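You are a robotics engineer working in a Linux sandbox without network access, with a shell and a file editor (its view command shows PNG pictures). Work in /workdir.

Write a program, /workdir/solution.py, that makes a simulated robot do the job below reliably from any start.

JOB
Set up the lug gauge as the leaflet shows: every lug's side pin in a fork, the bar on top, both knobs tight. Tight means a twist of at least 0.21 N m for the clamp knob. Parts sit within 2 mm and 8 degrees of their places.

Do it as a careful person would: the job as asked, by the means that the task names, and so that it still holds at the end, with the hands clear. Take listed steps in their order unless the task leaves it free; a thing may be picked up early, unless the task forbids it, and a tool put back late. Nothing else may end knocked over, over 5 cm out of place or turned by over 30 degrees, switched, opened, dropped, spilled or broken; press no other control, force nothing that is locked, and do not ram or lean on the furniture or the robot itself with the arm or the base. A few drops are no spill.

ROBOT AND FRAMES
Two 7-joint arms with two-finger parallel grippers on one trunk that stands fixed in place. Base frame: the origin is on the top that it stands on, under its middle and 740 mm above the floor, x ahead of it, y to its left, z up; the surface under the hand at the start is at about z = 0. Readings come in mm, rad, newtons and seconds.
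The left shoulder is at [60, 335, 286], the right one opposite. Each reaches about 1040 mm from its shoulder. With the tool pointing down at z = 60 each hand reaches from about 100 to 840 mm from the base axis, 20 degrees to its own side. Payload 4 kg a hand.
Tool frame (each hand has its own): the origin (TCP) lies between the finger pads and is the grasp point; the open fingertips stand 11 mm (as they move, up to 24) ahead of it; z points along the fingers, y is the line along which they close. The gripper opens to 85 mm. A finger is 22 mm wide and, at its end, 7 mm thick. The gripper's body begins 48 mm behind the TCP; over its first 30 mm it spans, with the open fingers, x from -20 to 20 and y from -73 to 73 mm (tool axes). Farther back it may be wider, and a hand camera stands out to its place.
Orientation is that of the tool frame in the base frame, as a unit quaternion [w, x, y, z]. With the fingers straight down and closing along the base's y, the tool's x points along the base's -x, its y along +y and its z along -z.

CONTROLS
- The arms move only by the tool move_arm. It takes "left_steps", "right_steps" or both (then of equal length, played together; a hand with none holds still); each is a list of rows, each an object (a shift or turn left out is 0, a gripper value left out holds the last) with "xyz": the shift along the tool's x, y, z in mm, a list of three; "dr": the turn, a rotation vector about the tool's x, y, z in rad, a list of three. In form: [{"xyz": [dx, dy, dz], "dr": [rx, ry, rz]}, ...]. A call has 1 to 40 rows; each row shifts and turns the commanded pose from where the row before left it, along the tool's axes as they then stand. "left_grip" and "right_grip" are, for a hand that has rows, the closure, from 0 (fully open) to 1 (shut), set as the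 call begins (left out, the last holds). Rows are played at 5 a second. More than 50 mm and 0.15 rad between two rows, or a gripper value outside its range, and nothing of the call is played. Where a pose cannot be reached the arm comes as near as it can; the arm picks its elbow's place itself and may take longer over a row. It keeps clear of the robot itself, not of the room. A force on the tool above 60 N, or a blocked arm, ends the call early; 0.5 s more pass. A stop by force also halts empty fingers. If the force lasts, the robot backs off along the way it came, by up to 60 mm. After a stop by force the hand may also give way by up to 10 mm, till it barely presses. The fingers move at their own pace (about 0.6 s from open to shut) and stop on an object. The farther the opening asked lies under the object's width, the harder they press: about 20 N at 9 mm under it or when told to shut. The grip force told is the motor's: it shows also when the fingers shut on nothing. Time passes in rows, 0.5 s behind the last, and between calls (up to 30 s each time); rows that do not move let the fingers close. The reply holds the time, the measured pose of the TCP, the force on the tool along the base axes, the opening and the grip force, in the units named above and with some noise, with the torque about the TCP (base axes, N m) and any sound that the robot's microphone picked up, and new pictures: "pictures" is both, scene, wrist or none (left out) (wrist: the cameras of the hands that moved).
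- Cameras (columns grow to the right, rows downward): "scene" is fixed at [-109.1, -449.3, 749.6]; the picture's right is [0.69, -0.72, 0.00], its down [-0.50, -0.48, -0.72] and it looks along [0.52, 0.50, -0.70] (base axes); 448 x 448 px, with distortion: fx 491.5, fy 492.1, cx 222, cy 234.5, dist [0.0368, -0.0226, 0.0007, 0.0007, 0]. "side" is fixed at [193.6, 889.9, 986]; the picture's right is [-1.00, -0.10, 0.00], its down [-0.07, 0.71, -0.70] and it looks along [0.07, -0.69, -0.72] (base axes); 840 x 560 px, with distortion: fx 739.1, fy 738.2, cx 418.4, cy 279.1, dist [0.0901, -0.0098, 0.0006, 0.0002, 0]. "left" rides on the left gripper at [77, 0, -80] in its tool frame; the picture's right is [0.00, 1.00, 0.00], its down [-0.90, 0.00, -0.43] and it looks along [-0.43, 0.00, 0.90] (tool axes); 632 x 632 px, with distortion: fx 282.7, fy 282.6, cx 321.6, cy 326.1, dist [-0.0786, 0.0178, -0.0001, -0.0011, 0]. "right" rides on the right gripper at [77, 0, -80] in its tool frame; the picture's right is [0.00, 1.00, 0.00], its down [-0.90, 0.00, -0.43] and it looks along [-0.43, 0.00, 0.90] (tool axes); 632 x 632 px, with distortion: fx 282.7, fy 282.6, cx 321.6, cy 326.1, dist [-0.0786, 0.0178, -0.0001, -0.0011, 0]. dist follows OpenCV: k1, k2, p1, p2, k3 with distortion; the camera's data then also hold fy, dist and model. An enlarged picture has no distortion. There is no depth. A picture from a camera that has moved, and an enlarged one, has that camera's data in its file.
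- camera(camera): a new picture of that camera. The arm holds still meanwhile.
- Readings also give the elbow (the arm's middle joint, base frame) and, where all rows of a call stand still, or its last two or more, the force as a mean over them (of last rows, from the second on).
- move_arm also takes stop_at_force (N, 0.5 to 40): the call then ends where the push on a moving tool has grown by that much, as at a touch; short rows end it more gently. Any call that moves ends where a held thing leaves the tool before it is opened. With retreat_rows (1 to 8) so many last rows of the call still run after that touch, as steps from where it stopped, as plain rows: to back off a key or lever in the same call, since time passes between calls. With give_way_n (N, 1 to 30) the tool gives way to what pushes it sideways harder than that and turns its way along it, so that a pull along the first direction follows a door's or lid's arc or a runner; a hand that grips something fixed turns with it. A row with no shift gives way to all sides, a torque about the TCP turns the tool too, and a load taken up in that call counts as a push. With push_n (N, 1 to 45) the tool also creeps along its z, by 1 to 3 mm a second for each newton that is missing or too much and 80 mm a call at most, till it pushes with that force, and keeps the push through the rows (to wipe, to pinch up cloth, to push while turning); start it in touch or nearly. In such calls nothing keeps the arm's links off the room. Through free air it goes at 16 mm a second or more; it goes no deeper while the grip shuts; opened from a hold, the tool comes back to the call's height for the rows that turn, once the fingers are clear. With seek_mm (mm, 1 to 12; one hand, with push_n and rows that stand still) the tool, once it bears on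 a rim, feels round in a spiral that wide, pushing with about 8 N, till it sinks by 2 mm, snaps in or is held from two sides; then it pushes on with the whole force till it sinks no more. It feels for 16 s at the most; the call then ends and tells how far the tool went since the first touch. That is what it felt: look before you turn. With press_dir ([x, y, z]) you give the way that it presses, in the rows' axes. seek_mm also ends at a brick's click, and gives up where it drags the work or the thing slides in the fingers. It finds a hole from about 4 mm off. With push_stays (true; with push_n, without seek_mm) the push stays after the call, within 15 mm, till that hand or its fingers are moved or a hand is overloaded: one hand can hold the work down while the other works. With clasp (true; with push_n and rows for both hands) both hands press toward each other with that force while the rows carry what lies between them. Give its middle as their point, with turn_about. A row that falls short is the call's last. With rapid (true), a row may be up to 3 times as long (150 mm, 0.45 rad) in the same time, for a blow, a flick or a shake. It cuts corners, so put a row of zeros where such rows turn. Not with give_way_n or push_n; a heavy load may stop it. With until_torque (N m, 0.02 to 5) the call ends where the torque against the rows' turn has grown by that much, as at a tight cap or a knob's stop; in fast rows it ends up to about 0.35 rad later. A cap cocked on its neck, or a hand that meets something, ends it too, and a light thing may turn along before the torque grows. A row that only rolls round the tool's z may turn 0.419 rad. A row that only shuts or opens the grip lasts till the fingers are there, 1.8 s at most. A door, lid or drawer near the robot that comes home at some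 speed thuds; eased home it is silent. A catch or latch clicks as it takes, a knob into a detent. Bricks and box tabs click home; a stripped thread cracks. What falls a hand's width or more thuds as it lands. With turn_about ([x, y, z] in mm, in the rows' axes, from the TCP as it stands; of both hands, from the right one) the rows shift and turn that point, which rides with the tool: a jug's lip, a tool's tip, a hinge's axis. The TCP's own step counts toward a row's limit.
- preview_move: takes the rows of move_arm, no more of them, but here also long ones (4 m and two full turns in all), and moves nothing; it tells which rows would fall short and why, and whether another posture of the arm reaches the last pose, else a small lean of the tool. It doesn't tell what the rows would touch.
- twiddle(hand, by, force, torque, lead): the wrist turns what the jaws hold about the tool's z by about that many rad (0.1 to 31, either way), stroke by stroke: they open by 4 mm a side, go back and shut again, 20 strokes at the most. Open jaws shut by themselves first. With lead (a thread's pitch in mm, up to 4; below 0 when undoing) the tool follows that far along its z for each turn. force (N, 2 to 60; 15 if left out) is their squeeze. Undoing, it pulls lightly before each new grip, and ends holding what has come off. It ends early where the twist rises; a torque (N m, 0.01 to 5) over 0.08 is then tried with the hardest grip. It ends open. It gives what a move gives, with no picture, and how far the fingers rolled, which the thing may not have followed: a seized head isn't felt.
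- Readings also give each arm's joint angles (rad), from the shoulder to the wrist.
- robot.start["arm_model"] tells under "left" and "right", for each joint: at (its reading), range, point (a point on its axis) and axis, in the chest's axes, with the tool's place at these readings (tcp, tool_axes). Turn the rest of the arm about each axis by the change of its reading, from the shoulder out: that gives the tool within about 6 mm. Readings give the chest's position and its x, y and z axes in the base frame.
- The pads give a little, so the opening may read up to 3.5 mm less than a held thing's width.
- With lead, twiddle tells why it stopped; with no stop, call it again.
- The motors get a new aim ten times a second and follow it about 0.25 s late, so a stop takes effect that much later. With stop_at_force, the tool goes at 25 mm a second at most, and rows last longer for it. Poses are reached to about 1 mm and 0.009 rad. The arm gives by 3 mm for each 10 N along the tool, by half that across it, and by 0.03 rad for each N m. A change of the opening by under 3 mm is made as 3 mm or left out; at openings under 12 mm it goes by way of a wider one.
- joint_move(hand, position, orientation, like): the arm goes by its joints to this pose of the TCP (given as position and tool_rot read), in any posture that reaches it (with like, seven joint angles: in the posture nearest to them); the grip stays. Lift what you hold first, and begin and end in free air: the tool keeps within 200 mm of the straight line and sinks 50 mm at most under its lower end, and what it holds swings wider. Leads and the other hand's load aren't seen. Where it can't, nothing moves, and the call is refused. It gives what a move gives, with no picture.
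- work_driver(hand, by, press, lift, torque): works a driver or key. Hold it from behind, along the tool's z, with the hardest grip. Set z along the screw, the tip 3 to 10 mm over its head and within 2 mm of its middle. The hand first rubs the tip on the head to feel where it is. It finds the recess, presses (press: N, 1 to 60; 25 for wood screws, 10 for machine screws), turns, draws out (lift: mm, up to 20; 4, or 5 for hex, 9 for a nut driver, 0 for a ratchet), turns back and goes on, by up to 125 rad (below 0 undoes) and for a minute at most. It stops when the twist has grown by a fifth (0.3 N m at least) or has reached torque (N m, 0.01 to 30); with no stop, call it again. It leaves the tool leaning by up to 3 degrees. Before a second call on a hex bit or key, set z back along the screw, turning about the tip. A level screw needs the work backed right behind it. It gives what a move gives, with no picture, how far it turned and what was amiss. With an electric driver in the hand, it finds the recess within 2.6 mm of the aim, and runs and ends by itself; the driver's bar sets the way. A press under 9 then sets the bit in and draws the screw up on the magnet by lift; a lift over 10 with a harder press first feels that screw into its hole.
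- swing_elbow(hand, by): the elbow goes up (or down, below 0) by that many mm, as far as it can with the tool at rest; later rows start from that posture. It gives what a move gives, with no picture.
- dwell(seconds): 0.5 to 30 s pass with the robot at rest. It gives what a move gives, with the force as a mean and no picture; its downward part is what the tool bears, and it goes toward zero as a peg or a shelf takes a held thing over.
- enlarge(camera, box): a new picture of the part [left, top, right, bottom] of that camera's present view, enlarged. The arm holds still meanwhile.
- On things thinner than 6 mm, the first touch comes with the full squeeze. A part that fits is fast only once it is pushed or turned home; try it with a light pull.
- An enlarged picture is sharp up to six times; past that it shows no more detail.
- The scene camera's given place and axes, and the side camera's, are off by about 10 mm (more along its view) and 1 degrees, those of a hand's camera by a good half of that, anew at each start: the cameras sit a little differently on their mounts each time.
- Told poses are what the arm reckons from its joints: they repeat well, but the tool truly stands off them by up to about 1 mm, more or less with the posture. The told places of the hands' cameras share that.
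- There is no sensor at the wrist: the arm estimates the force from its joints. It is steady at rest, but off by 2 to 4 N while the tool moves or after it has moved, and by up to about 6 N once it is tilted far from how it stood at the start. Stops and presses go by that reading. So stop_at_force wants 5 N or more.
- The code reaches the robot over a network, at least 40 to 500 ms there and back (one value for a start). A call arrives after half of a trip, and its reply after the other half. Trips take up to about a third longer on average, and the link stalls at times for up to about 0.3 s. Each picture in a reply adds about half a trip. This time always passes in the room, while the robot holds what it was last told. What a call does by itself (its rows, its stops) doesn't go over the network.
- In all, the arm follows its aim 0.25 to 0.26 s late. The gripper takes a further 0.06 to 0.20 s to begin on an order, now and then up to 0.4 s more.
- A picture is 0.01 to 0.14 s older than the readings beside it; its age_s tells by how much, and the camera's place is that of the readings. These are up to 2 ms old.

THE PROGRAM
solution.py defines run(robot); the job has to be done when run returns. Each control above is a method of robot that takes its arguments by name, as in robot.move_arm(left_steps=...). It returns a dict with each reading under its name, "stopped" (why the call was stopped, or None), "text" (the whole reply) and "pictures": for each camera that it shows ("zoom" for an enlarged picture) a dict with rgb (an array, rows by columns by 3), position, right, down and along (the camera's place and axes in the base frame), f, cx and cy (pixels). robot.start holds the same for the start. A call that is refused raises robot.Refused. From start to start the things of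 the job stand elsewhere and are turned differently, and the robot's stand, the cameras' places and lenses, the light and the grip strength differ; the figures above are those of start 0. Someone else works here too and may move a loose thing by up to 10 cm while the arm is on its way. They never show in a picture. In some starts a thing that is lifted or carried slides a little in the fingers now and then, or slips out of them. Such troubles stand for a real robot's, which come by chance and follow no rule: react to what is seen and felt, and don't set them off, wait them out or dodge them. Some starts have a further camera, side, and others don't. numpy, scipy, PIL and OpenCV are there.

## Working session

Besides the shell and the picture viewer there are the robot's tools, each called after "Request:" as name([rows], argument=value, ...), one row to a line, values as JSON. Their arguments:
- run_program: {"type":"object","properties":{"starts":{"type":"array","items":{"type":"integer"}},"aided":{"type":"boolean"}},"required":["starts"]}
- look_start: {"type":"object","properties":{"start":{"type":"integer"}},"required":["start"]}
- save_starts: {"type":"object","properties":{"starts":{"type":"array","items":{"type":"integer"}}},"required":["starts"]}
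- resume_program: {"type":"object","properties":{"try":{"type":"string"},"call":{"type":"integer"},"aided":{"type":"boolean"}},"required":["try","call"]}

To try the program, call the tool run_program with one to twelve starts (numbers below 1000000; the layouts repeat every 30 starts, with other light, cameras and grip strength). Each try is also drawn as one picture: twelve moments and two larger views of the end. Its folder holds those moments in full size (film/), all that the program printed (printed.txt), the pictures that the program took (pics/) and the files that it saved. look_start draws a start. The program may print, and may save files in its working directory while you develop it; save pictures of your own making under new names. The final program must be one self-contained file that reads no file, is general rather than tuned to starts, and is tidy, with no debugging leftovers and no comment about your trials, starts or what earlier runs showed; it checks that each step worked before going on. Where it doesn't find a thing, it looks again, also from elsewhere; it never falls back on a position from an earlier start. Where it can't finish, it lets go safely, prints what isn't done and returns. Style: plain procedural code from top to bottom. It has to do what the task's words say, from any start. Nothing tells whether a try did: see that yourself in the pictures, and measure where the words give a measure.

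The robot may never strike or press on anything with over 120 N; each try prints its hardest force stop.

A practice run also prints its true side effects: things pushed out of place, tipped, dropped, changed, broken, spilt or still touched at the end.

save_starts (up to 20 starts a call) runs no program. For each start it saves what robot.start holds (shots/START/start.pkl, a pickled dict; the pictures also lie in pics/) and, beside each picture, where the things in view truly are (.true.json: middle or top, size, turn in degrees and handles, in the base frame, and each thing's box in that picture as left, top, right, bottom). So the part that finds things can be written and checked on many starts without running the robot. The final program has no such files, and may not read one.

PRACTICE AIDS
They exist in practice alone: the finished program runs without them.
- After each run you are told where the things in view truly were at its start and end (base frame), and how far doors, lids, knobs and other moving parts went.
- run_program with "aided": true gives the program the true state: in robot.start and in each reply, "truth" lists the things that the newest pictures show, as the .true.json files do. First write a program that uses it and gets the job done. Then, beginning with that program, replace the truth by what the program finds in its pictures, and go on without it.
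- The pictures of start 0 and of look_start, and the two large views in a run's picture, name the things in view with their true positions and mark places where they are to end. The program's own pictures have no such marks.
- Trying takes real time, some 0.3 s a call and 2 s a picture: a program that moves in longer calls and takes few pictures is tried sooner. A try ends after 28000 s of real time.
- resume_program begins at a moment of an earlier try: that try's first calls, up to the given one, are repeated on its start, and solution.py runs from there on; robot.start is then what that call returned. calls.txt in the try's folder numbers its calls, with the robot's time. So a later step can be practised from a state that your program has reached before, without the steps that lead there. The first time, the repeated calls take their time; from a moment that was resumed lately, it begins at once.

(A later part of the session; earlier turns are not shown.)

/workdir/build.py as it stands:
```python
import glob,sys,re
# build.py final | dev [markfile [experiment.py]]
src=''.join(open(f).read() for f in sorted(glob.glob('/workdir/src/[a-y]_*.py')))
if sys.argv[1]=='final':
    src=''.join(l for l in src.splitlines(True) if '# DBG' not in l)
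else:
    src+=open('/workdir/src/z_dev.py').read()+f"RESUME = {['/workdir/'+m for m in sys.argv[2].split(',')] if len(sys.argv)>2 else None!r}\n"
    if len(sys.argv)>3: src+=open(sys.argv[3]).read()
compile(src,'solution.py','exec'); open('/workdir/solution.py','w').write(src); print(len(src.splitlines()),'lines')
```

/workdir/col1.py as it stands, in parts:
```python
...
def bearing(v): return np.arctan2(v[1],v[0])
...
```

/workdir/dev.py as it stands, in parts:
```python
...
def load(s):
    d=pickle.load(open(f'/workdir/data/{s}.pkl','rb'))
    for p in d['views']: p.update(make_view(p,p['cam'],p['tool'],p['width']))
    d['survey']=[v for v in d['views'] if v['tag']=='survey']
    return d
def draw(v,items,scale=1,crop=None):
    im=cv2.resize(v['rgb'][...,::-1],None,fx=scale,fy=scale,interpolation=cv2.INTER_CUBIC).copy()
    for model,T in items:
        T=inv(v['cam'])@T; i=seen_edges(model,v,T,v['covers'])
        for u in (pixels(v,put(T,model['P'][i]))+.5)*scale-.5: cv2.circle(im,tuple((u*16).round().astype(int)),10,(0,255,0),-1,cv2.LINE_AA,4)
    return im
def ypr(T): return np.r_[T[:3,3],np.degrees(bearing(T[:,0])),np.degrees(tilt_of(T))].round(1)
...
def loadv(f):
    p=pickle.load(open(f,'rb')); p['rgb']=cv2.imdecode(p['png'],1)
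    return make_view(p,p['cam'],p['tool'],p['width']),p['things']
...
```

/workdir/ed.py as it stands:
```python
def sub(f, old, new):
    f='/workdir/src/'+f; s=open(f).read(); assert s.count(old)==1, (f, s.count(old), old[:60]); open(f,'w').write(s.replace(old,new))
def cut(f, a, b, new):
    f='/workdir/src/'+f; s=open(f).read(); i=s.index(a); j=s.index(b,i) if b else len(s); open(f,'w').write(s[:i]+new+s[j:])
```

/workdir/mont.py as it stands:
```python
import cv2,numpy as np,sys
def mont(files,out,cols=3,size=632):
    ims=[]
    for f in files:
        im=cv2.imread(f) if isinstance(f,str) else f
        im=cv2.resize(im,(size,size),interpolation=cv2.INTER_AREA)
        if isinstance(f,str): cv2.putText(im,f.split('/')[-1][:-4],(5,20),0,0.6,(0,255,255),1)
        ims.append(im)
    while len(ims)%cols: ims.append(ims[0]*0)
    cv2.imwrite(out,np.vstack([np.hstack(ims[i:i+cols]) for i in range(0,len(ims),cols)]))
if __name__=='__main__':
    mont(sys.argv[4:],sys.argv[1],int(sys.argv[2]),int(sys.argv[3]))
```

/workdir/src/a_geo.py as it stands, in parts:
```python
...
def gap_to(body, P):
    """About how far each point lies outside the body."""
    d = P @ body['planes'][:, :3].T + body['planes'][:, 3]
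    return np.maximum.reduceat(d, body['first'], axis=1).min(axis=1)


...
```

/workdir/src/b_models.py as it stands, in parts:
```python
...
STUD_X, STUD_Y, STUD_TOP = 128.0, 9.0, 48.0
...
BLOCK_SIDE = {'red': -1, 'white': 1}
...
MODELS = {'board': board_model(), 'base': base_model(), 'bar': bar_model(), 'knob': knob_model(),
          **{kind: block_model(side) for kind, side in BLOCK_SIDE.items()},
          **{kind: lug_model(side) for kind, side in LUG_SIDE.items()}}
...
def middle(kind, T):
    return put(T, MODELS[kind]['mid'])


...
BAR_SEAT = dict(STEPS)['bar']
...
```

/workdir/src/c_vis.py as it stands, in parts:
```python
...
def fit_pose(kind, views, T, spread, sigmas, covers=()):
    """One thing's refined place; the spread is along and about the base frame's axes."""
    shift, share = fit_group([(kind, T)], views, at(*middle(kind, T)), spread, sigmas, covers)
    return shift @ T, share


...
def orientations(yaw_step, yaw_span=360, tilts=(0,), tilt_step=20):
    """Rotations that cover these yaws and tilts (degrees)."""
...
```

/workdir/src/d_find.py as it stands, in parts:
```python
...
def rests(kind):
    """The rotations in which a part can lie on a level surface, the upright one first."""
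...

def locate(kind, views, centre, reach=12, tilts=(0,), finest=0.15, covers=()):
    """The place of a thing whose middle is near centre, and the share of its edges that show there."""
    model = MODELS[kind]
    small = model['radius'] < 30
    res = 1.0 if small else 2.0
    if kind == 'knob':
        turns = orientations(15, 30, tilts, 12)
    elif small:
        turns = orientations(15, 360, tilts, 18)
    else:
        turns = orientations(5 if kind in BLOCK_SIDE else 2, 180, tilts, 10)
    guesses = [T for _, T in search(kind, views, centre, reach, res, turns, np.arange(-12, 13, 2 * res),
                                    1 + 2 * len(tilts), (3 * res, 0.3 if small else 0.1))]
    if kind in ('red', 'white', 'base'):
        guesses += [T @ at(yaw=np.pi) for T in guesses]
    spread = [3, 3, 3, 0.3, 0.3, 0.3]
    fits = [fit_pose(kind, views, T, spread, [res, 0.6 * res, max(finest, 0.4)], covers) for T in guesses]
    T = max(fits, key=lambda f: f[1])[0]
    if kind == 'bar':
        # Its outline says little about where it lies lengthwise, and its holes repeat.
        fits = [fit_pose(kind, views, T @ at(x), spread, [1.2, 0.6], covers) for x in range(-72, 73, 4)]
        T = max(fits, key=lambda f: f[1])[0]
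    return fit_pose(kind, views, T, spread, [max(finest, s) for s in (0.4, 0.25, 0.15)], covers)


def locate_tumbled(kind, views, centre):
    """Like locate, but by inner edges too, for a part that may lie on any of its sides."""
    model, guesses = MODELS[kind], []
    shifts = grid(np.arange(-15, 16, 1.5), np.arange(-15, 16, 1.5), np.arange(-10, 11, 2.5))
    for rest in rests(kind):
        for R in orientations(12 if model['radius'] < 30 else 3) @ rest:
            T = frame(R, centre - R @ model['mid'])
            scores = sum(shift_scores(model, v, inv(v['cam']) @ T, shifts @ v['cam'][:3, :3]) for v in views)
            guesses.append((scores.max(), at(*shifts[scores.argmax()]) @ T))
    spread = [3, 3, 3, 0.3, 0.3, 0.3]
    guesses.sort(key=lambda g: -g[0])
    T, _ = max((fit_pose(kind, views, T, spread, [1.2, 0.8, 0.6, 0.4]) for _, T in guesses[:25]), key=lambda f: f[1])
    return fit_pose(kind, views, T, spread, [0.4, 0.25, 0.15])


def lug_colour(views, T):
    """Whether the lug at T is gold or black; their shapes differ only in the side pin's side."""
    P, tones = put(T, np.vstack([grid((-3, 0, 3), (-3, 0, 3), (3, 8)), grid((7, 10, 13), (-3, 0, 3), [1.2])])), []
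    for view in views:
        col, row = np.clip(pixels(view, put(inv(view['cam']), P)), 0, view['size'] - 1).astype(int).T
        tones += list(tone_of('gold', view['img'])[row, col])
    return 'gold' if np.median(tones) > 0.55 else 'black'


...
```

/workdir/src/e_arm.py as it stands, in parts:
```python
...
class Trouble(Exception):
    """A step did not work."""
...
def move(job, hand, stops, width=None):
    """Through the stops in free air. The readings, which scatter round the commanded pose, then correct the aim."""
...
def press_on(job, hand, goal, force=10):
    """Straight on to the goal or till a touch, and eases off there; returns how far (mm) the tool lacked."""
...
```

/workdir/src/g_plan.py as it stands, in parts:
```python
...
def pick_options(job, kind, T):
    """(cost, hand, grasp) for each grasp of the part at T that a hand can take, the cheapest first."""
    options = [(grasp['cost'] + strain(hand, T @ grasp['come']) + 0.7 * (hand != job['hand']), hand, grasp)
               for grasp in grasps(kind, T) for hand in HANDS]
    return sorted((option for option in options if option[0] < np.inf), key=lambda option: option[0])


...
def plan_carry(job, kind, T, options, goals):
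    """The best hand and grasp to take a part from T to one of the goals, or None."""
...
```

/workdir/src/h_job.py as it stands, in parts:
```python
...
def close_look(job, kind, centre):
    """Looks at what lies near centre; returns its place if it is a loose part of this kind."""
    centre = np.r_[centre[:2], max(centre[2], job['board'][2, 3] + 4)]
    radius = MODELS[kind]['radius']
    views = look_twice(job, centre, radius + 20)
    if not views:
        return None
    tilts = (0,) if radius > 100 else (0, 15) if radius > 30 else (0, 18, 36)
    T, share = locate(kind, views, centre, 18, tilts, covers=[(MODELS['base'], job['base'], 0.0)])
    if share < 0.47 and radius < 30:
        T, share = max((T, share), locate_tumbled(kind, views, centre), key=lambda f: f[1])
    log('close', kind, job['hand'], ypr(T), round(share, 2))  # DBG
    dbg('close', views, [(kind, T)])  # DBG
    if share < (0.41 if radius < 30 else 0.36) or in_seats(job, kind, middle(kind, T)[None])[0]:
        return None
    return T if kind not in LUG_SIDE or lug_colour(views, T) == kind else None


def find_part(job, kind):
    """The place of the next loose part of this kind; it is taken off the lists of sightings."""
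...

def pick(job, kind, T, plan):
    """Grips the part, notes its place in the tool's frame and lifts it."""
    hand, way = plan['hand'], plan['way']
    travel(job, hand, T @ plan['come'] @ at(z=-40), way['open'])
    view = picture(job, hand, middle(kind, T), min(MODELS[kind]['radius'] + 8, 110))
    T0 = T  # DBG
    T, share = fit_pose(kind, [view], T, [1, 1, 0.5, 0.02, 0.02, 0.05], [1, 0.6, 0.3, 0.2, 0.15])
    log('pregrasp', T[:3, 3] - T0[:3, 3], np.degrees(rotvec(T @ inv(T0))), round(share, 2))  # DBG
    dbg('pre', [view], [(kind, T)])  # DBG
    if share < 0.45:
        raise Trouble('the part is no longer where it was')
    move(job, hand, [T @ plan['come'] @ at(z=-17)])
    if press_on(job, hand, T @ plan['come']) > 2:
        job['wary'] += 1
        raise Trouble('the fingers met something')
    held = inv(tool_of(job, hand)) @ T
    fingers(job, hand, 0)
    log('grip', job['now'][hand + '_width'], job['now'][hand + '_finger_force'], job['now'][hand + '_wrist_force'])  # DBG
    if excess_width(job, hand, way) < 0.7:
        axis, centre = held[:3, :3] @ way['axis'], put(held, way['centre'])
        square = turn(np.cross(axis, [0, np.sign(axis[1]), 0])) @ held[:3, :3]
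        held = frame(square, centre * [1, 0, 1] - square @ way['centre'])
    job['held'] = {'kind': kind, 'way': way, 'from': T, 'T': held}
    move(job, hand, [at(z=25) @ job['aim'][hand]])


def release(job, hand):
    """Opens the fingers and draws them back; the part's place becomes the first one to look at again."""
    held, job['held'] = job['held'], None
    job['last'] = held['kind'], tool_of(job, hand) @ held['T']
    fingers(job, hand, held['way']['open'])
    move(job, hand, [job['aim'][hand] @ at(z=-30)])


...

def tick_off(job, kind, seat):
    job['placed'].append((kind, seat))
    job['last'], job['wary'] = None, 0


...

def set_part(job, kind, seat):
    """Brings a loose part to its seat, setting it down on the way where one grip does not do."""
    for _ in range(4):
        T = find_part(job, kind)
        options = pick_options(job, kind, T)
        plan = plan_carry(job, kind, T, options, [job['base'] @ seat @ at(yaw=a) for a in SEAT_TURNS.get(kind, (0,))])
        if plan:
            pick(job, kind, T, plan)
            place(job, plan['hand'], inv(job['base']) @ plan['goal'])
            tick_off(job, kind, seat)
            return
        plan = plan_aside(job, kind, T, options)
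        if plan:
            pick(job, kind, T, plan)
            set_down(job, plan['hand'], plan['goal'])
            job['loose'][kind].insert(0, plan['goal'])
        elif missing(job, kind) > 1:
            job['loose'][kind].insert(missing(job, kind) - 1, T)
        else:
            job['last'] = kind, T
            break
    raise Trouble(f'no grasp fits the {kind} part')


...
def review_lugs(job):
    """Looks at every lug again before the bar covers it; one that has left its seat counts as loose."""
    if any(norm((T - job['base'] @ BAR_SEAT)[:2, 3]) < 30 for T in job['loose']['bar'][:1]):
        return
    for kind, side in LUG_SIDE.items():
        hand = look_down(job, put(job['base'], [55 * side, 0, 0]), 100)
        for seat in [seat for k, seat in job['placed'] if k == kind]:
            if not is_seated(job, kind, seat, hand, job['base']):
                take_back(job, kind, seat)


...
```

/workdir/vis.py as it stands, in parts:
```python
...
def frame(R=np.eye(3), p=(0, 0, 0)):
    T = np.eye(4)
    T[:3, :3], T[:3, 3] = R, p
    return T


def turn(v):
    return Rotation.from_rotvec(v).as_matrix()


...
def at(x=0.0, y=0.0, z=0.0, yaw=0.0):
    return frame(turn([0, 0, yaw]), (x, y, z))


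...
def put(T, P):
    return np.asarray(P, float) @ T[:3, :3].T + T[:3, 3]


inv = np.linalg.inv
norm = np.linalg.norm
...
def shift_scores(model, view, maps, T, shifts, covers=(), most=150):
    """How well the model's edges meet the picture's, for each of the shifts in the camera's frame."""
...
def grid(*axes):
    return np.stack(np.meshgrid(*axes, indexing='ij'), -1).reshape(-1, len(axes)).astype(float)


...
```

```bash
cd /workdir; for r in 028_start58 029_start44; do echo == $r; grep -E "catch|RESULT|lack|press|seated|TROUBLE|grip|feel" runs/$r/log.txt | cut -c1-110; done
```

```text
== 028_start58
  press [-0.2  -0.33  0.  ] [-2. -1. -4.] [-0.1, 0.5, 0.9]
grip 18.1 20.7 [-0.8, 0.7, 1.6]
  catch 3.5 [-3.47 -7.07] 0.73 [0.0, 0.8, -0.6] [-3.  5. -5.]
  catch 6.5 [ -7.78 -10.06] 0.73 [0.2, 1.5, -0.3] [-3.  0. -1.]
RESULT (0, 0, 0) True
  catch 3.5 [-8.67 -4.8 ] 0.75 [-3.2, 2.3, 0.1] [-0. -4. -2.]
  catch 6.5 [-11.97  -8.81] 0.76 [-2.2, 1.7, -0.1] [-4. -2. -0.]
RESULT (1, 0, 0) True
  catch 3.5 [-6.81 -6.68] 0.77 [-2.0, 1.3, -0.4] [ 3. -1. -2.]
  catch 6.5 [-10.51 -10.1 ] 0.75 [-0.7, 1.4, -0.9] [-3. -2. -0.]
RESULT (-1, 0, 0) True
  catch 3.5 [-4.77 -6.43] 0.75 [-1.9, 2.0, 0.2] [ 2. -2. -1.]
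  catch 6.5 [ -8.06 -10.23] 0.74 [-1.0, 1.1, -0.2] [-3. -0.  2.]
RESULT (0, 1, 0) True
  catch 3.5 [-8.11 -0.73] 0.75 [-2.2, 2.0, 0.4] [3. 1. 3.]
  catch 6.5 [-15.07  -2.41] 0.76 [-3.1, 2.3, -0.9] [ 4.  1. -1.]
RESULT (0, -1, 0) False
  catch 3.5 [-7.3  -0.93] 0.75 [-0.2, 2.4, -0.7] [-1. -1.  2.]
  catch 6.5 [-12.65  -0.86] 0.75 [0.0, 0.7, 0.0] [-0. -1.  6.]
RESULT (0, 0, 0.008) False
  catch 3.5 [-2.27 -4.87] 0.73 [-1.2, 3.5, -0.7] [-2.  3.  3.]
  catch 6.5 [-6.26 -7.62] 0.72 [0.6, 1.5, -0.7] [-0. -2.  1.]
RESULT (0, 0, -0.008) True
  catch 3.5 [ 0.22 -0.69] 0.74 [0.0, 1.3, 4.7] [5. 3. 1.]
RESULT (2, 0, 0) False
  catch 3.5 [-3.04 -4.52] 0.75 [-0.8, 1.1, -0.8] [-1.  3. -0.]
  catch 6.5 [-5.2  -7.23] 0.75 [0.0, 0.2, -0.3] [-2.  5.  1.]
RESULT (-2, 0, 0) True
  catch 3.5 [-1.23 -6.04] 0.72 [1.7, 3.1, 0.1] [ 3. -2. -2.]
  catch 6.5 [-3.75 -8.62] 0.69 [1.1, 3.3, -0.2] [ 1. -2. -1.]
RESULT (0, 2, 0) True
  catch 3.5 [-3.8  -2.33] 0.75 [-1.1, 2.7, -0.1] [-2. -3. -6.]
  catch 6.5 [-6.09 -5.62] 0.75 [0.3, 1.6, 0.0] [ 0.  1. -2.]
RESULT (0, 1, 0.008) True
  catch 3.5 [ 0.57 -5.27] 0.69 [-0.9, 2.0, 0.6] [ 1.  4. -4.]
  catch 6.5 [  0.01 -10.87] 0.68 [0.0, 1.8, -1.4] [ 1.  4. -2.]
RESULT (0, 2, 0.016) False
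  catch 3.5 [-0.43 -0.6 ] 0.75 [-1.2, 2.7, 8.5] [ 3.  2. -5.]
RESULT (4, 0, 0) False
  catch 3.5 [-3.4  -4.36] 0.76 [-2.8, 2.5, -0.3] [-2.  4. -2.]
  catch 6.5 [-7.43 -7.9 ] 0.75 [-0.3, 2.1, -1.2] [-2.  1.  1.]
  press [ 0.52  0.2  -9.85] [-3. -0. -1.] [-0.4, 2.5, -0.5]
lack 9.86
  press [ 0.48  0.56 -0.95] [ 6.  3. -1.] [-0.3, 2.9, 0.2]
lack 0.98
seated [-0.36 -0.18  0.44] [-0.25 -0.26  0.07] 0.72
== 029_start44
  press [-0.02  0.18  0.59] [-3.  4. -1.] [-1.0, -2.5, -0.9]
grip 18.0 29.9 [-1.2, -2.1, -0.8]
  catch 3.5 [-4.67 -6.85] 0.76 [-4.8, -0.6, 0.6] [-2. -0.  1.]
  catch 6.5 [ -7.8  -10.31] 0.75 [-1.8, -0.1, -0.1] [-2.  0.  1.]
RESULT (0, 0, 0) True
  catch 3.5 [-4.75 -5.65] 0.72 [-0.7, 3.3, -0.8] [-4. -2.  3.]
  catch 6.5 [ -8.36 -10.16] 0.74 [-1.9, 1.1, -0.7] [-4. -1.  2.]
RESULT (1, 0, 0) True
  catch 3.5 [-5.1  -5.26] 0.77 [-1.5, -1.2, -0.2] [-2. -4.  1.]
  catch 6.5 [-8.34 -8.45] 0.72 [-0.3, -1.4, 0.5] [-4. -5.  3.]
RESULT (-1, 0, 0) True
  catch 3.5 [-4.57 -5.38] 0.74 [-0.4, -0.4, -2.3] [-4. -5. -5.]
  catch 6.5 [-8.44 -9.07] 0.77 [-0.6, 0.1, -0.4] [-1. -4. -2.]
RESULT (0, 1, 0) True
  catch 3.5 [-8.73 -0.47] 0.78 [-2.1, -0.4, -0.1] [ 3. -1.  5.]
RESULT (0, -1, 0) False
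  catch 3.5 [-7.43 -4.75] 0.74 [-2.7, -1.3, 0.6] [-3. -3. -2.]
  catch 6.5 [-11.02  -9.11] 0.74 [-3.1, -0.6, 0.1] [-4. -0. -1.]
RESULT (0, 0, 0.008) True
  catch 3.5 [-5.36 -4.75] 0.76 [-3.7, -1.5, -1.0] [ 1. -5.  2.]
  catch 6.5 [-8.98 -8.87] 0.76 [-2.2, -1.0, -1.8] [ 4. -4.  4.]
RESULT (0, 0, -0.008) True
  catch 3.5 [-4.83 -6.31] 0.72 [-1.8, 4.5, -0.4] [ 0. -7.  4.]
  catch 6.5 [ -8.18 -10.92] 0.74 [-2.9, 2.1, 0.0] [ 0. -6.  4.]
RESULT (2, 0, 0) True
  catch 3.5 [-4.38 -5.51] 0.75 [-1.1, -1.6, -1.1] [-2.  1. -2.]
  catch 6.5 [-7.44 -9.03] 0.72 [-0.6, -3.8, -0.9] [1. 3. 1.]
RESULT (-2, 0, 0) True
  catch 3.5 [-4.32 -6.24] 0.74 [-0.3, -0.9, -0.3] [-2. -4. -3.]
  catch 6.5 [-7.04 -9.95] 0.76 [2.2, -1.2, 0.0] [ 2. -0. -1.]
RESULT (0, 2, 0) True
  catch 3.5 [-3.94 -6.07] 0.74 [-1.5, 0.7, -2.3] [5. 2. 1.]
  catch 6.5 [-7.94 -9.54] 0.73 [-2.4, 0.4, 0.2] [5. 1. 2.]
RESULT (0, 1, 0.008) True
  catch 3.5 [  1.05 -10.14] 0.73 [-0.7, -0.2, -1.2] [ 2. -4. -3.]
RESULT (0, 2, 0.016) False
  catch 3.5 [ 0.83 -0.16] 0.77 [-1.0, 0.7, 8.7] [ 1. -2.  5.]
RESULT (4, 0, 0) False
  catch 3.5 [-6.11 -0.54] 0.77 [-2.0, 0.9, -1.0] [-1. -2. -0.]
  catch 6.5 [-10.3   -0.28] 0.78 [-1.8, -2.3, -0.9] [ 3. -5.  8.]
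  catch 3.5 [-3.96 -2.13] 0.77 [-2.2, -1.2, 1.2] [ 3. -4. -1.]
  catch 6.5 [-6.08 -5.22] 0.73 [0.6, 1.1, -1.0] [-1. -2.  1.]
  press [-0.07  0.45 -1.37] [-3.  1.  1.] [0.8, 0.7, 0.5]
lack 1.38
seated [-0.03  0.21  0.53] [ 0.09  0.07 -0.03] 0.78
```

```bash
cd /workdir; cat dev.py; ls runs/026_start37 | grep -E "d06|mark" | tr '\n' ' '; python mont.py /tmp/m.png 2 632 runs/026_start37/d065_close_bar.jpg runs/026_start37/d066_close_bar.jpg; grep -n -A25 "TROUBLE" runs/026_start37/log.txt | head -60 | cut -c1-180
```

```text
import os
os.environ['OMP_NUM_THREADS']=os.environ['OPENBLAS_NUM_THREADS']='1'
import glob,pickle,time,sys
for _f in sorted(glob.glob('/workdir/src/[a-y]_*.py')): exec(compile(open(_f).read(),_f,'exec'))
cv2.setNumThreads(1)
from mont import mont
from multiprocessing import Pool
np.set_printoptions(precision=2,suppress=True,linewidth=200)
def load(s):
    d=pickle.load(open(f'/workdir/data/{s}.pkl','rb'))
    for p in d['views']: p.update(make_view(p,p['cam'],p['tool'],p['width']))
    d['survey']=[v for v in d['views'] if v['tag']=='survey']
    return d
def draw(v,items,scale=1,crop=None):
    im=cv2.resize(v['rgb'][...,::-1],None,fx=scale,fy=scale,interpolation=cv2.INTER_CUBIC).copy()
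    for model,T in items:
        T=inv(v['cam'])@T; i=seen_edges(model,v,T,v['covers'])
        for u in (pixels(v,put(T,model['P'][i]))+.5)*scale-.5: cv2.circle(im,tuple((u*16).round().astype(int)),10,(0,255,0),-1,cv2.LINE_AA,4)
    return im
def ypr(T): return np.r_[T[:3,3],np.degrees(bearing(T[:,0])),np.degrees(tilt_of(T))].round(1)
NAME={'board':'gauge kit board','base':'gauge base','bar':'gauge bar','red':'nest block','white':'nest block','gold':'plated lug','black':'plated lug','knob':'clamp knob'}
def loadv(f):
    p=pickle.load(open(f,'rb')); p['rgb']=cv2.imdecode(p['png'],1)
    return make_view(p,p['cam'],p['tool'],p['width']),p['things']
import json
def first_survey(run):
    m=sorted(glob.glob(f'/workdir/runs/{run}/mark*.pkl'),key=lambda f:int(f.split('mark')[-1][:-4]))[0]
    job=pickle.load(open(m,'rb'))[0]; views=[]
    for k,f in enumerate(sorted(glob.glob(f'/workdir/runs/{run}/pics/*_zoom.png'))[2:8]):
        p=json.load(open(f[:-3]+'json')); p['rgb']=cv2.imread(f)[...,::-1].copy(); h=('left','right')[k%2]; told=told_place(p)
        views.append(make_view(p,told@job['skew'][h],told@inv(job['mount'][h]),85.2))
    return job,views
d060_hover_bar.jpg d060_hover_bar.pkl d061_hover_bar.jpg d061_hover_bar.pkl d062_base_base.jpg d062_base_base.pkl d063_base_base.jpg d063_base_base.pkl d064_seated_bar.jpg d064_seated_bar.pkl d065_close_bar.jpg d065_close_bar.pkl d066_close_bar.jpg d066_close_bar.pkl d067_close_bar.jpg d067_close_bar.pkl d068_close_bar.jpg d068_close_bar.pkl d069_close_bar.jpg d069_close_bar.pkl mark110.pkl mark131.pkl mark154.pkl mark176.pkl mark19.pkl mark197.pkl mark252.pkl mark298.pkl mark321.pkl mark367.pkl mark400.pkl mark438.pkl mark46.pkl mark461.pkl mark67.pkl mark89.pkl 169:TROUBLE stopped in row 2 (right hand): the held thing left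 the tool; the commanded pose is now the measured one 434.5
170-base [336.6 128.5  26.3 -90.1   0. ] [0.39, 0.39, 0.2]
171-base [335.1 129.   25.3 -90.    0. ] [0.34, 0.34, 0.34, 0.34, 0.34, 0.25]
172-base [335.1 128.9  25.4 -90.    0. ] [0.3]
173-  shares bar [np.float64(0.54), np.float64(0.31), np.float64(0.31), np.float64(0.31)]
174-survey bar [[364, 136, 51], [164, 39, 17], [160, 227, 7], [162, 130, 14]]
175-  shares knob [np.float64(0.56), np.float64(0.52), np.float64(0.51), np.float64(0.39), np.float64(0.33), np.float64(0.28)]
176-survey knob [[260, 363, 17], [324, -241, 6], [328, 112, 31], [358, 221, 28], [359, 210, 50]]
177-seated [0.34 0.31 0.05] [ 1.35 -0.66  0.34] 0.19
178-mark step 252 d 64
179-===== bar 483.5
180-close bar right [326.1 174.1  48.1  90.1   1.7] 0.3
181-close bar right [364.5 183.   29.4  89.6  20.7] 0.27
182-close bar right [156.7  63.   -0.4  90.   23.9] 0.23
183-close bar left [161.7 234.9   9.9  90.    0.5] 0.31
184-close bar left [158.   53.6  -0.3  90.   15.2] 0.32
185:TROUBLE no bar part was found 523.9
186-base [336.5 128.4  25.9 -90.1   0. ] [0.34, 0.33, 0.22]
187-base [335.8 128.3  26.5 -90.1   0. ] [0.35, 0.35, 0.25, 0.35, 0.34, 0.24]
188-base [335.8 128.3  26.4 -90.1   0. ] [0.29]
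189-  shares bar [np.float64(0.39), np.float64(0.39), np.float64(0.36), np.float64(-0.63)]
190-survey bar [[169, 167, 20], [180, 163, 36], [316, 192, 33]]
191-  shares knob [np.float64(0.58), np.float64(0.58), np.float64(0.58), np.float64(0.56), np.float64(0.52), np.float64(0.52)]
192-survey knob [[261, 363, 17], [324, -240, 7], [364, 107, 30], [369, 174, 55], [365, 139, 30]]
193-mark step 298 d 76
194-===== bar 554.6
195-seated [ 0.11 -0.24 -0.06] [ 1.75 -0.43 -1.92] 0.19
196:TROUBLE a gold part has left its seat 570.8
197-base [336.4 128.6  26.9 -90.    0. ] [0.4, 0.4, 0.32]
198-base [335.7 128.2  25.9 -90.1   0. ] [0.35, 0.36, 0.34, 0.35, 0.36, 0.35]
199-base [335.7 128.3  26.1 -90.1   0. ] [0.3]
200-  shares gold [np.float64(0.42), np.float64(0.31), np.float64(0.3), np.float64(0.26), np.float64(0.25), np.float64(0.03)]
201-survey gold [[327, 136, 44], [323, 207, 47], [323, 173, 47], [421, -349, 14]]
202-  shares bar [np.float64(0.3), np.float64(0.3), np.float64(0.29), np.float64(0.29)]
203-survey bar [[361, 118, 32], [169, 120, 33], [164, 146, 18], [170, 238, 37]]
204-  shares knob [np.float64(0.57), np.float64(0.54), np.float64(0.53), np.float64(0.4), np.float64(0.22), np.float64(0.2)]
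205-survey knob [[324, -241, 7], [260, 363, 17], [373, 151, 39], [115, 343, 5], [374, 241, 25]]
206-seated [ 0.07 -0.35  0.03] [-1.21  0.34  0.81] 0.27
207-mark step 321 d 80
208-===== gold 616.1
209-close gold left [324.5 140.4  58.3  72.8 151.2] 0.27
210-close gold left [317.1 147.2  45.1 -99.1 151.7] 0.24
211-close gold left [333.7 211.6  36.   89.2  87.1] 0.32
212-close gold left [327.3 180.4  62.9 -78.3 143.1] 0.28
213-close gold right [ 434.5 -357.7    8.1  -84.    75.9] 0.25
214:TROUBLE no gold part was found 674.6
215-base [336.7 128.5  26.2 -90.1   0. ] [0.41, 0.4, 0.33]
216-base [335.3 128.8  25.6 -90.    0. ] [0.34, 0.34, 0.33, 0.34, 0.34, 0.34]
217-base [335.3 128.8  25.7 -90.    0. ] [0.3]
218-  shares gold [np.float64(0.3), np.float64(0.28), np.float64(0.25), np.float64(0.1), np.float64(-0.71), np.float64(-0.73)]
219-survey gold [[324, 219, 48], [319, 176, 47], [419, -348, 12]]
220-  shares bar [np.float64(0.44), np.float64(0.29), np.float64(0.28), np.float64(0.21)]
221-survey bar [[364, 124, 37], [163, 225, 15], [319, 195, 38]]
222-  shares knob [np.float64(0.53), np.float64(0.53), np.float64(0.5), np.float64(0.38), np.float64(0.35), np.float64(0.23)]
223-survey knob [[261, 363, 17], [323, -240, 5], [328, -233, 29], [112, 342, 2], [362, 40, 30]]
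224-mark step 367 d 92
225-===== gold 713.2
226-close gold right [ 331.   210.8   48.9 -175.6   97.9] 0.23
227-close gold right [328.4 170.1  64.6 105.7 134.5] 0.31
228-close gold right [ 436.9 -354.8   15.   -83.3   79.1] 0.22
```

View /tmp/m.png

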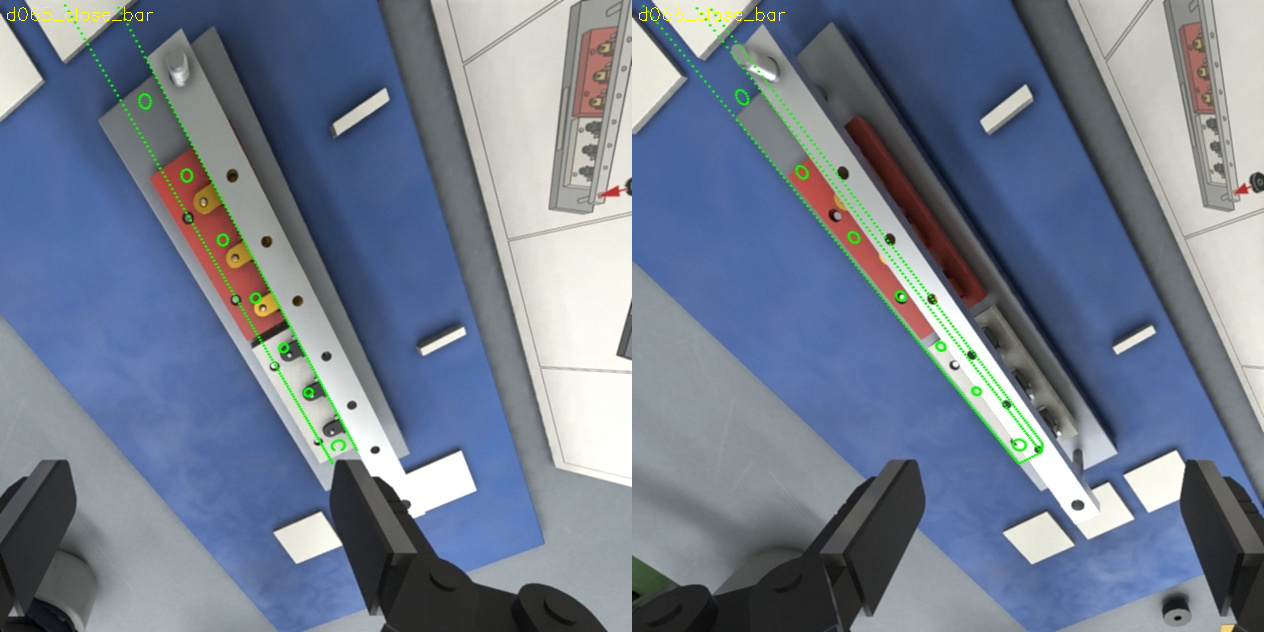

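```bash
cd /workdir && cat > /tmp/e.py <<'EOF'
from ed import *
sub('d_find.py', '''    spread = [3, 3, 3, 0.3, 0.3, 0.3]
    fits = [fit_pose(kind, views, T, spread, [res, 0.6 * res, max(finest, 0.4)], covers) for T in guesses]
    T = max(fits, key=lambda f: f[1])[0]
    if kind == 'bar':
        # Its outline says little about where it lies lengthwise, and its holes repeat.
        fits = [fit_pose(kind, views, T @ at(x), spread, [1.2, 0.6], covers) for x in range(-72, 73, 4)]
        T = max(fits, key=lambda f: f[1])[0]
    return fit_pose(kind, views, T, spread, [max(finest, s) for s in (0.4, 0.25, 0.15)], covers)
''', '''    return best_fit(kind, views, guesses, [res, 0.6 * res, max(finest, 0.4)], finest, covers)
''')
sub('d_find.py', '''def locate(kind,''', '''def best_fit(kind, views, guesses, sigmas, finest=0.15, covers=()):
    """The guess that fits the views best, refined, and the share of its edges found."""
    spread = [3, 3, 3, 0.3, 0.3, 0.3]
    T, _ = max((fit_pose(kind, views, T, spread, sigmas, covers) for T in guesses), key=lambda f: f[1])
    if kind == 'bar':
        # Its outline says little about where it lies lengthwise, and its holes repeat.
        T, _ = max((fit_pose(kind, views, T @ at(x), spread, [1.2, 0.6], covers) for x in range(-72, 73, 4)), key=lambda f: f[1])
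    return fit_pose(kind, views, T, spread, [max(finest, s) for s in (0.4, 0.25, 0.15)], covers)


def locate(kind,''')
cut('d_find.py', 'def locate_tumbled', 'def lug_colour', '''def locate_tumbled(kind, views, centre):
    """Like locate, but by inner edges too, for a part that may have fallen on its side or onto other things."""
    model, guesses = MODELS[kind], []
    shifts = grid(np.arange(-15, 16, 1.5), np.arange(-15, 16, 1.5), np.arange(-10, 11, 2.5))
    if kind == 'bar':
        lies = [turn([0, pitch, 0]) @ turn([roll, 0, 0]) for pitch, roll in grid(np.linspace(-0.16, 0.16, 9), (0, np.pi / 2))]
        yaws, shifts = orientations(2, 180), 1.6 * shifts
    elif kind in BLOCK_SIDE:
        lies, yaws = orientations(360, 360, (0, 10, 20, 30), 10), orientations(6)
    else:
        lies, yaws = rests(kind), orientations(12)
    for lie in lies:
        for R in yaws @ lie:
            T = frame(R, centre - R @ model['mid'])
            scores = sum(shift_scores(model, v, inv(v['cam']) @ T, shifts @ v['cam'][:3, :3]) for v in views)
            guesses.append((scores.max(), at(*shifts[scores.argmax()]) @ T))
    guesses.sort(key=lambda g: -g[0])
    return best_fit(kind, views, [T for _, T in guesses[:25]], [1.2, 0.8, 0.6, 0.4])


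''')
EOF
cp -r src src_bak4; PYTHONPATH=. python /tmp/e.py; cat ed.py; sed -n 20,75p src/d_find.py
cat > /tmp/t.py <<'EOF'
exec(open('/workdir/dev.py').read())
job=pickle.load(open('runs/026_start37/mark252.pkl','rb'))[0]
for fs,c in ((('d065','d066'),middle('bar',job['loose']['bar'][0])),(('d067','d068'),middle('bar',job['loose']['bar'][1]))):
    views=[loadv(f'runs/026_start37/{f}_close_bar.pkl')[0] for f in fs]
    t=time.time(); T,q=locate_tumbled('bar',views,c); print(c,ypr(T),q,time.time()-t, (inv(job['base']@BAR_SEAT)@T)[:3,3])
    cv2.imwrite(f'/tmp/{fs[0]}.png',np.hstack([draw(v,[(MODELS['bar'],T)]) for v in views]))
EOF
python /tmp/t.py
```

```text
def sub(f, old, new):
    f='/workdir/src/'+f; s=open(f).read(); assert s.count(old)==1, (f, s.count(old), old[:60]); open(f,'w').write(s.replace(old,new))
def cut(f, a, b, new):
    f='/workdir/src/'+f; s=open(f).read(); i=s.index(a); j=s.index(b,i) if b else len(s); open(f,'w').write(s[:i]+new+s[j:])
    return [Rotation.align_vectors([[0, 0, -1]], [down])[0].as_matrix() for down in downs]


def best_fit(kind, views, guesses, sigmas, finest=0.15, covers=()):
    """The guess that fits the views best, refined, and the share of its edges found."""
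    spread = [3, 3, 3, 0.3, 0.3, 0.3]
    T, _ = max((fit_pose(kind, views, T, spread, sigmas, covers) for T in guesses), key=lambda f: f[1])
    if kind == 'bar':
        # Its outline says little about where it lies lengthwise, and its holes repeat.
        T, _ = max((fit_pose(kind, views, T @ at(x), spread, [1.2, 0.6], covers) for x in range(-72, 73, 4)), key=lambda f: f[1])
    return fit_pose(kind, views, T, spread, [max(finest, s) for s in (0.4, 0.25, 0.15)], covers)


def locate(kind, views, centre, reach=12, tilts=(0,), finest=0.15, covers=()):
    """The place of a thing whose middle is near centre, and the share of its edges that show there."""
    model = MODELS[kind]
    small = model['radius'] < 30
    res = 1.0 if small else 2.0
    if kind == 'knob':
        turns = orientations(15, 30, tilts, 12)
    elif small:
        turns = orientations(15, 360, tilts, 18)
    else:
        turns = orientations(5 if kind in BLOCK_SIDE else 2, 180, tilts, 10)
    guesses = [T for _, T in search(kind, views, centre, reach, res, turns, np.arange(-12, 13, 2 * res),
                                    1 + 2 * len(tilts), (3 * res, 0.3 if small else 0.1))]
    if kind in ('red', 'white', 'base'):
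        guesses += [T @ at(yaw=np.pi) for T in guesses]
    return best_fit(kind, views, guesses, [res, 0.6 * res, max(finest, 0.4)], finest, covers)


def locate_tumbled(kind, views, centre):
    """Like locate, but by inner edges too, for a part that may have fallen on its side or onto other things."""
    model, guesses = MODELS[kind], []
    shifts = grid(np.arange(-15, 16, 1.5), np.arange(-15, 16, 1.5), np.arange(-10, 11, 2.5))
    if kind == 'bar':
        lies = [turn([0, pitch, 0]) @ turn([roll, 0, 0]) for pitch, roll in grid(np.linspace(-0.16, 0.16, 9), (0, np.pi / 2))]
        yaws, shifts = orientations(2, 180), 1.6 * shifts
    elif kind in BLOCK_SIDE:
        lies, yaws = orientations(360, 360, (0, 10, 20, 30), 10), orientations(6)
    else:
        lies, yaws = rests(kind), orientations(12)
    for lie in lies:
        for R in yaws @ lie:
            T = frame(R, centre - R @ model['mid'])
            scores = sum(shift_scores(model, v, inv(v['cam']) @ T, shifts @ v['cam'][:3, :3]) for v in views)
            guesses.append((scores.max(), at(*shifts[scores.argmax()]) @ T))
    guesses.sort(key=lambda g: -g[0])
    return best_fit(kind, views, [T for _, T in guesses[:25]], [1.2, 0.8, 0.6, 0.4])


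def lug_colour(views, T):
    """Whether the lug at T is gold or black; their shapes differ only in the side pin's side."""
    P, tones = put(T, np.vstack([grid((-3, 0, 3), (-3, 0, 3), (3, 8)), grid((7, 10, 13), (-3, 0, 3), [1.2])])), []
    for view in views:
        col, row = np.clip(pixels(view, put(inv(view['cam']), P)), 0, view['size'] - 1).astype(int).T
[343.98 130.2   58.81] [343.8 128.8  60.3  89.9   5.6] 0.7360410129938366 41.63028049468994 [ 0.07 -0.28 11.72]
[364.08 136.36  51.49] [343.9 128.8  59.6  89.9   5.5] 0.672652376605904 42.440802812576294 [ 0.07 -0.2  10.96]
```

```bash
cd /workdir && for k in bar red white; do echo $k; grep -h "^close $k" runs/02[46]_*/log.txt | awk '{print $NF}' | sort -n | tr '\n' ' '; echo; done; ls runs/026_start37 | grep close_bar.pkl | tr '\n' ' '
cat > /tmp/t.py <<'EOF'
exec(open('/workdir/dev.py').read())
job=pickle.load(open('runs/026_start37/mark252.pkl','rb'))[0]
def f(k):
    fs=[f'd{65+2*k+j:03d}' for j in (0,1)]; c=middle('bar',job['loose']['bar'][k])
    views=[loadv(f'runs/026_start37/{f}_close_bar.pkl')[0] for f in fs]
    t=time.time(); T,q=locate_tumbled('bar',views,c); print(c,ypr(T),q,time.time()-t)
def g(a):
    run,kind=a
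    fs=sorted(glob.glob(f'runs/{run}/*close_{kind}.pkl'))[:2]; views=[loadv(f)[0] for f in fs]; T0=loadv(fs[0])[1][0][1]
    t=time.time(); T,q=locate_tumbled(kind,views,middle(kind,T0)+[5,-6,3]); print(run,kind,ypr(T0),ypr(T),q,time.time()-t)
with Pool(2) as p: p.map(f,[2,3,4]); p.map(g,[('026_start37','red'),('026_start37','white'),('026_start53','white'),('026_start55','red')])
EOF
python /tmp/t.py
```

```text
bar
0.23 0.27 0.3 0.31 0.32 0.54 0.57 0.59 0.62 0.66 0.68 0.71 0.71 0.71 0.74 0.74 0.74 0.79 0.8 0.8 0.8 0.81 0.83 0.84 0.85 0.85 0.87 0.88 0.88 0.88 0.89 
red
0.49 0.52 0.55 0.55 0.57 0.59 0.6 0.6 0.6 0.61 0.62 0.62 0.63 0.64 0.64 0.64 0.65 0.65 0.66 0.66 0.7 0.7 0.7 0.7 0.72 0.73 
white
0.49 0.51 0.53 0.56 0.58 0.59 0.6 0.6 0.61 0.61 0.61 0.62 0.62 0.63 0.64 0.66 0.66 0.67 0.67 0.68 0.69 0.69 0.7 0.73 0.74 
d057_close_bar.pkl d058_close_bar.pkl d065_close_bar.pkl d066_close_bar.pkl d067_close_bar.pkl d068_close_bar.pkl d069_close_bar.pkl d070_close_bar.pkl d071_close_bar.pkl d072_close_bar.pkl d073_close_bar.pkl d074_close_bar.pkl [159.5  227.01   6.94] [158.8 225.5   3.1  90.   19.3] 0.3041710336014329 43.41895604133606
[162.5  129.74  13.75] [158.5 198.5   3.9  89.9 105.2] 0.4710139110560237 37.053842544555664
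026_start37 white [183.4  -6.3  10.2 102.6   0.4] [183.4  -6.3  10.2 102.6   0.4] 0.6102600575193043 63.80868864059448
026_start53 white [262.7 -33.   10.5  69.5   0.3] [262.7 -33.   10.5  69.5   0.3] 0.6127091956019272 65.4754056930542
```

```bash
cd /workdir && cat > /tmp/e.py <<'EOF'
from ed import *
sub('d_find.py', '''        lies = [turn([0, pitch, 0]) @ turn([roll, 0, 0]) for pitch, roll in grid(np.linspace(-0.16, 0.16, 9), (0, np.pi / 2))]
        yaws, shifts = orientations(2, 180), 1.6 * shifts
''', '''        lies, yaws, shifts = [turn([0, pitch, 0]) for pitch in np.linspace(-0.2, 0.2, 11)], orientations(2, 180), 1.6 * shifts
''')
sub('h_job.py', '''    if share < 0.47 and radius < 30:
        T, share = max((T, share), locate_tumbled(kind, views, centre), key=lambda f: f[1])
''', '''    if share < 0.47:
        tumbled = locate_tumbled(kind, views, centre)
        if tumbled[1] > (share if radius < 30 else 0.5):
            T, share = tumbled
''')
sub('h_job.py', '''    move(job, hand, [at(z=25) @ job['aim'][hand]])
''', '''    if kind == 'bar':
        # Levelled as it rises, so that it does not bind on a stud that it may have fallen onto.
        level = at(*T[:3, 3], bearing(T[:, 0])) @ inv(held)
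        move(job, hand, [at(z=z) @ level for z in (14, 30)])
    else:
        move(job, hand, [at(z=25) @ job['aim'][hand]])
''')
EOF
PYTHONPATH=. python /tmp/e.py; python build.py dev runs/026_start37/mark252.pkl
```

```text
1560 lines
```

Request:
resume_program(try="026_start37", call=252)

```text
start 37: the program ran to its end; ended at 1127 s after 220 calls; force stops 0; side effects: none; picture: runs/030_start37/film.png
truly, at the start (base frame, mm): gauge base middle [335.0, 130.0, 42.0], turned -90.0 degrees; plated lug middle [403.0, 331.0, 22.0], turned -45.0 degrees; plated lug middle [322.0, 335.0, 22.0], turned -160.0 degrees; plated lug middle [259.0, 295.0, 18.0], turned 178.0 degrees; nest block middle [208.0, 223.0, 20.0], turned -148.0 degrees; plated lug middle [419.0, -60.0, 18.0], turned 91.0 degrees; plated lug middle [354.0, -77.0, 22.0], turned -165.0 degrees; plated lug middle [255.0, 4.0, 18.0], turned -139.0 degrees; nest block middle [183.0, -6.0, 20.0], turned 102.0 degrees; gauge bar middle [422.0, 130.0, 23.0], turned -90.0 degrees; clamp knob middle [259.0, 363.0, 18.0], turned 126.0 degrees; clamp knob middle [323.0, -240.0, 8.0], turned 95.0 degrees; gauge leaflet middle [572.0, 96.0, 133.0], turned -90.0 degrees; gauge kit board middle [310.0, 130.0, 9.0], turned -90.0 degrees; white tray middle [555.0, 680.0, 15.0], turned -90.0 degrees; yellow cloth middle [319.0, -402.0, 18.0], its own corners [[252.0, -336.0, 1.0], [216.0, -421.0, 21.0], [420.0, -431.0, 3.0], [354.0, -300.0, 1.0]], 34% lying open
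truly, at the end (base frame, mm): gauge base middle [335.0, 128.0, 42.0], turned -90.0 degrees; plated lug middle [335.0, 215.0, 46.0], turned 180.0 degrees; plated lug middle [336.0, 183.0, 46.0], turned 180.0 degrees; plated lug middle [335.0, 150.0, 46.0], turned -180.0 degrees; nest block middle [333.0, 183.0, 36.0], turned -90.0 degrees; plated lug middle [336.0, 106.0, 46.0], turned -180.0 degrees; plated lug middle [336.0, 73.0, 46.0], turned 180.0 degrees; plated lug middle [335.0, 40.0, 46.0], turned 180.0 degrees; nest block middle [333.0, 73.0, 36.0], turned -90.0 degrees; gauge bar middle [344.0, 128.0, 66.0], turned -90.0 degrees; clamp knob middle [259.0, 363.0, 18.0], turned 126.0 degrees; clamp knob middle [323.0, -240.0, 8.0], turned 95.0 degrees; yellow cloth middle [319.0, -402.0, 18.0], its own corners [[252.0, -336.0, 1.0], [216.0, -421.0, 21.0], [420.0, -431.0, 3.0], [354.0, -300.0, 1.0]], 34% lying open; white tray middle [555.0, 680.0, 15.0], turned -90.0 degrees
Setback: stopped in row 3 (right hand): the held thing left the tool; the commanded pose is now the measured one
Setback: a gold part has left its seat
Setback: no gold part was found
Setback: no gold part was found
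Setback: no gold part was found
Setback: no gold part was found
Setback: no gold part was found
Not done. Parts not set: gold, bar, knob, knob - the knobs may not be tight.
```

```bash
cd /workdir && head -30 runs/030_start37/log.txt | cut -c1-200; sed -n 253,275p runs/030_start37/calls.txt | cut -c1-260
```

```text
/workdir/runs/026_start37/mark252.pkl 483.8
mark step 252 d 0
===== bar 483.5
close bar right [344.  128.8  60.5  89.9   5.6] 0.74
plan right 0.0 pitch 0 tcp [ 0.    0.   26.19] open 28 twist 0.51 0.55 span 579.0
pregrasp [0.13 0.24 0.04] [ 0.22  0.15 -0.05] 0.75
  press [ 0.19  0.1  -0.31] [ 0. -5.  0.] [0.0, -0.3, 0.0]
grip 17.9 22.3 [-0.4, -0.7, 0.6]
STOP stopped in row 3 (right hand): the held thing left the tool; the commanded pose is now the measured one 524.0
MISS [344.1 129.2 117.   89.9 179.7] [-0.44  0.69  0.94] [ 0. -0.  0.] [0.766, 0.782, -0.449, 1.417, 0.367, 1.033, 0.274] 5, -0.002]
right_wrist_force: [-1.7, 0.1, 0.2]
right_ft_torque: [0.08, -0.29, 0.15]
right_width: 0.0
right_finger_force: 18.2
right_joint angles: [0.766, 0.782, -0.449, 1.417, 0.367, 1.033, 0.274]
right_elbow: [275.9, -130.1, 586.9]
right joints allow a turn about the tool's z of: [4.363, -3.316]
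chest position: [-0.1, 0.1, 285.9]
chest axes: [[1.0, 0.0, 0.0], [0.0, 1.0, 0.0], [0.0, 0.0, 1.0]]
stopped in row 3 (right hand): the held thing left the tool; the commanded pose is now the measured one
TROUBLE stopped in row 3 (right hand): the held thing left the tool; the commanded pose is now the measured one 524.0
base [336.4 127.6  25.9 -90.1   0. ] [0.33, 0.33, 0.22]
base [335.  128.   25.4 -90.    0. ] [0.33, 0.33, 0.33, 0.33, 0.33, 0.25]
base [335.  128.   25.4 -90.    0. ] [0.28]
  shares bar [np.float64(0.34), np.float64(0.29), np.float64(0.29), np.float64(-0.62)]
survey bar [[168, 163, 18], [167, 112, 20], [319, 208, 39]]
  shares knob [np.float64(0.56), np.float64(0.55), np.float64(0.55), np.float64(0.54), np.float64(0.54), np.float64(0.36)]
survey knob [[261, 363, 17], [324, -240, 7], [365, 106, 36], [359, 189, 53], [357, 146, 51]]
mark step 283 d 5
===== bar 557.7
253 484.5 s preview_move
254 487.2 s move_arm
255 487.6 s enlarge
256 489.6 s move_arm
257 489.9 s enlarge
258 515.4 s preview_move
259 517.5 s move_arm
260 517.8 s enlarge
261 519.3 s move_arm
262 521.1 s move_arm
263 522.8 s move_arm
264 524.0 s move_arm
265 525.7 s move_arm
266 527.0 s move_arm
267 528.4 s move_arm
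268 529.8 s swing_elbow
269 533.5 s move_arm
270 533.8 s enlarge
271 534.4 s enlarge
272 537.0 s move_arm
273 537.4 s enlarge
274 538.0 s enlarge
275 540.8 s move_arm
```

```bash
cd /workdir && cat > /tmp/e.py <<'EOF'
from ed import *
sub('h_job.py', '''    if kind == 'bar':
        # Levelled as it rises, so that it does not bind on a stud that it may have fallen onto.
        level = at(*T[:3, 3], bearing(T[:, 0])) @ inv(held)
        move(job, hand, [at(z=z) @ level for z in (14, 30)])
    else:
        move(job, hand, [at(z=25) @ job['aim'][hand]])
''', '''    job['last'] = kind, T
    move(job, hand, [at(z=lift) @ job['aim'][hand]])
''')
sub('h_job.py', 'def pick(job, kind, T, plan):', 'def pick(job, kind, T, plan, lift=25):')
sub('h_job.py', '''def tick_off(''', '''def hangs_aslant(job, T):
    """Whether the bar at T has one end down its stud and the other one up on the second stud's top."""
    off = inv(job['base'] @ BAR_SEAT) @ T
    return norm(off[:2, 3]) < 5 and abs(off[1, 0]) < 0.04 and abs(off[2, 0]) > 0.04


def shake_down(job, T):
    """Raises a slanting bar's low end and swings the high end onto its stud; lifted by its middle, it would bind."""
    low = -np.sign(T[2, 0])
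    options = [(cost, hand, dict(grasp, come=at(100 * low) @ grasp['come'], shut=at(100 * low) @ grasp['shut']))
               for cost, hand, grasp in pick_options(job, 'bar', T)]
    plan = plan_carry(job, 'bar', T, options, [T])
    if plan:
        hand = plan['hand']
        pick(job, 'bar', T, plan, 3)
        stud = at(*put(T, [low * STUD_X, 0, 5])[:2], job['base'][2, 3], bearing(T[:, 0]))
        tool = at(-low * STUD_X) @ inv(job['held']['T'])
        swings = 0.0005 * np.arange(64) * np.sin(np.arange(64) * 0.3)
        move(job, hand, [stud @ at(0, 0, STUD_TOP - 5, a) @ tool for a in swings])
        press_on(job, hand, stud @ at(z=BAR_SEAT[2, 3]) @ tool)
        release(job, hand)


def tick_off(''')
sub('h_job.py', '''        T = find_part(job, kind)
        options''', '''        T = find_part(job, kind)
        if kind == 'bar' and hangs_aslant(job, T):
            shake_down(job, T)
            raise Trouble('the bar hung aslant on the studs')
        if kind == 'bar' and gap_to(MODELS['base'], put(inv(job['base']) @ T, MODELS['bar']['P']) * [1, 1, 0]).min() > 0:
            review_lugs(job)
        options''')
sub('h_job.py', '''    if any(norm((T - job['base'] @ BAR_SEAT)[:2, 3]) < 30 for T in job['loose']['bar'][:1]):
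        return
''', '')
sub('h_job.py', '''        if kind == 'bar':
            review_lugs(job)
        set_part''', '''        set_part''')
EOF
PYTHONPATH=. python /tmp/e.py; python build.py dev runs/026_start37/mark252.pkl
```

```text
1580 lines
```

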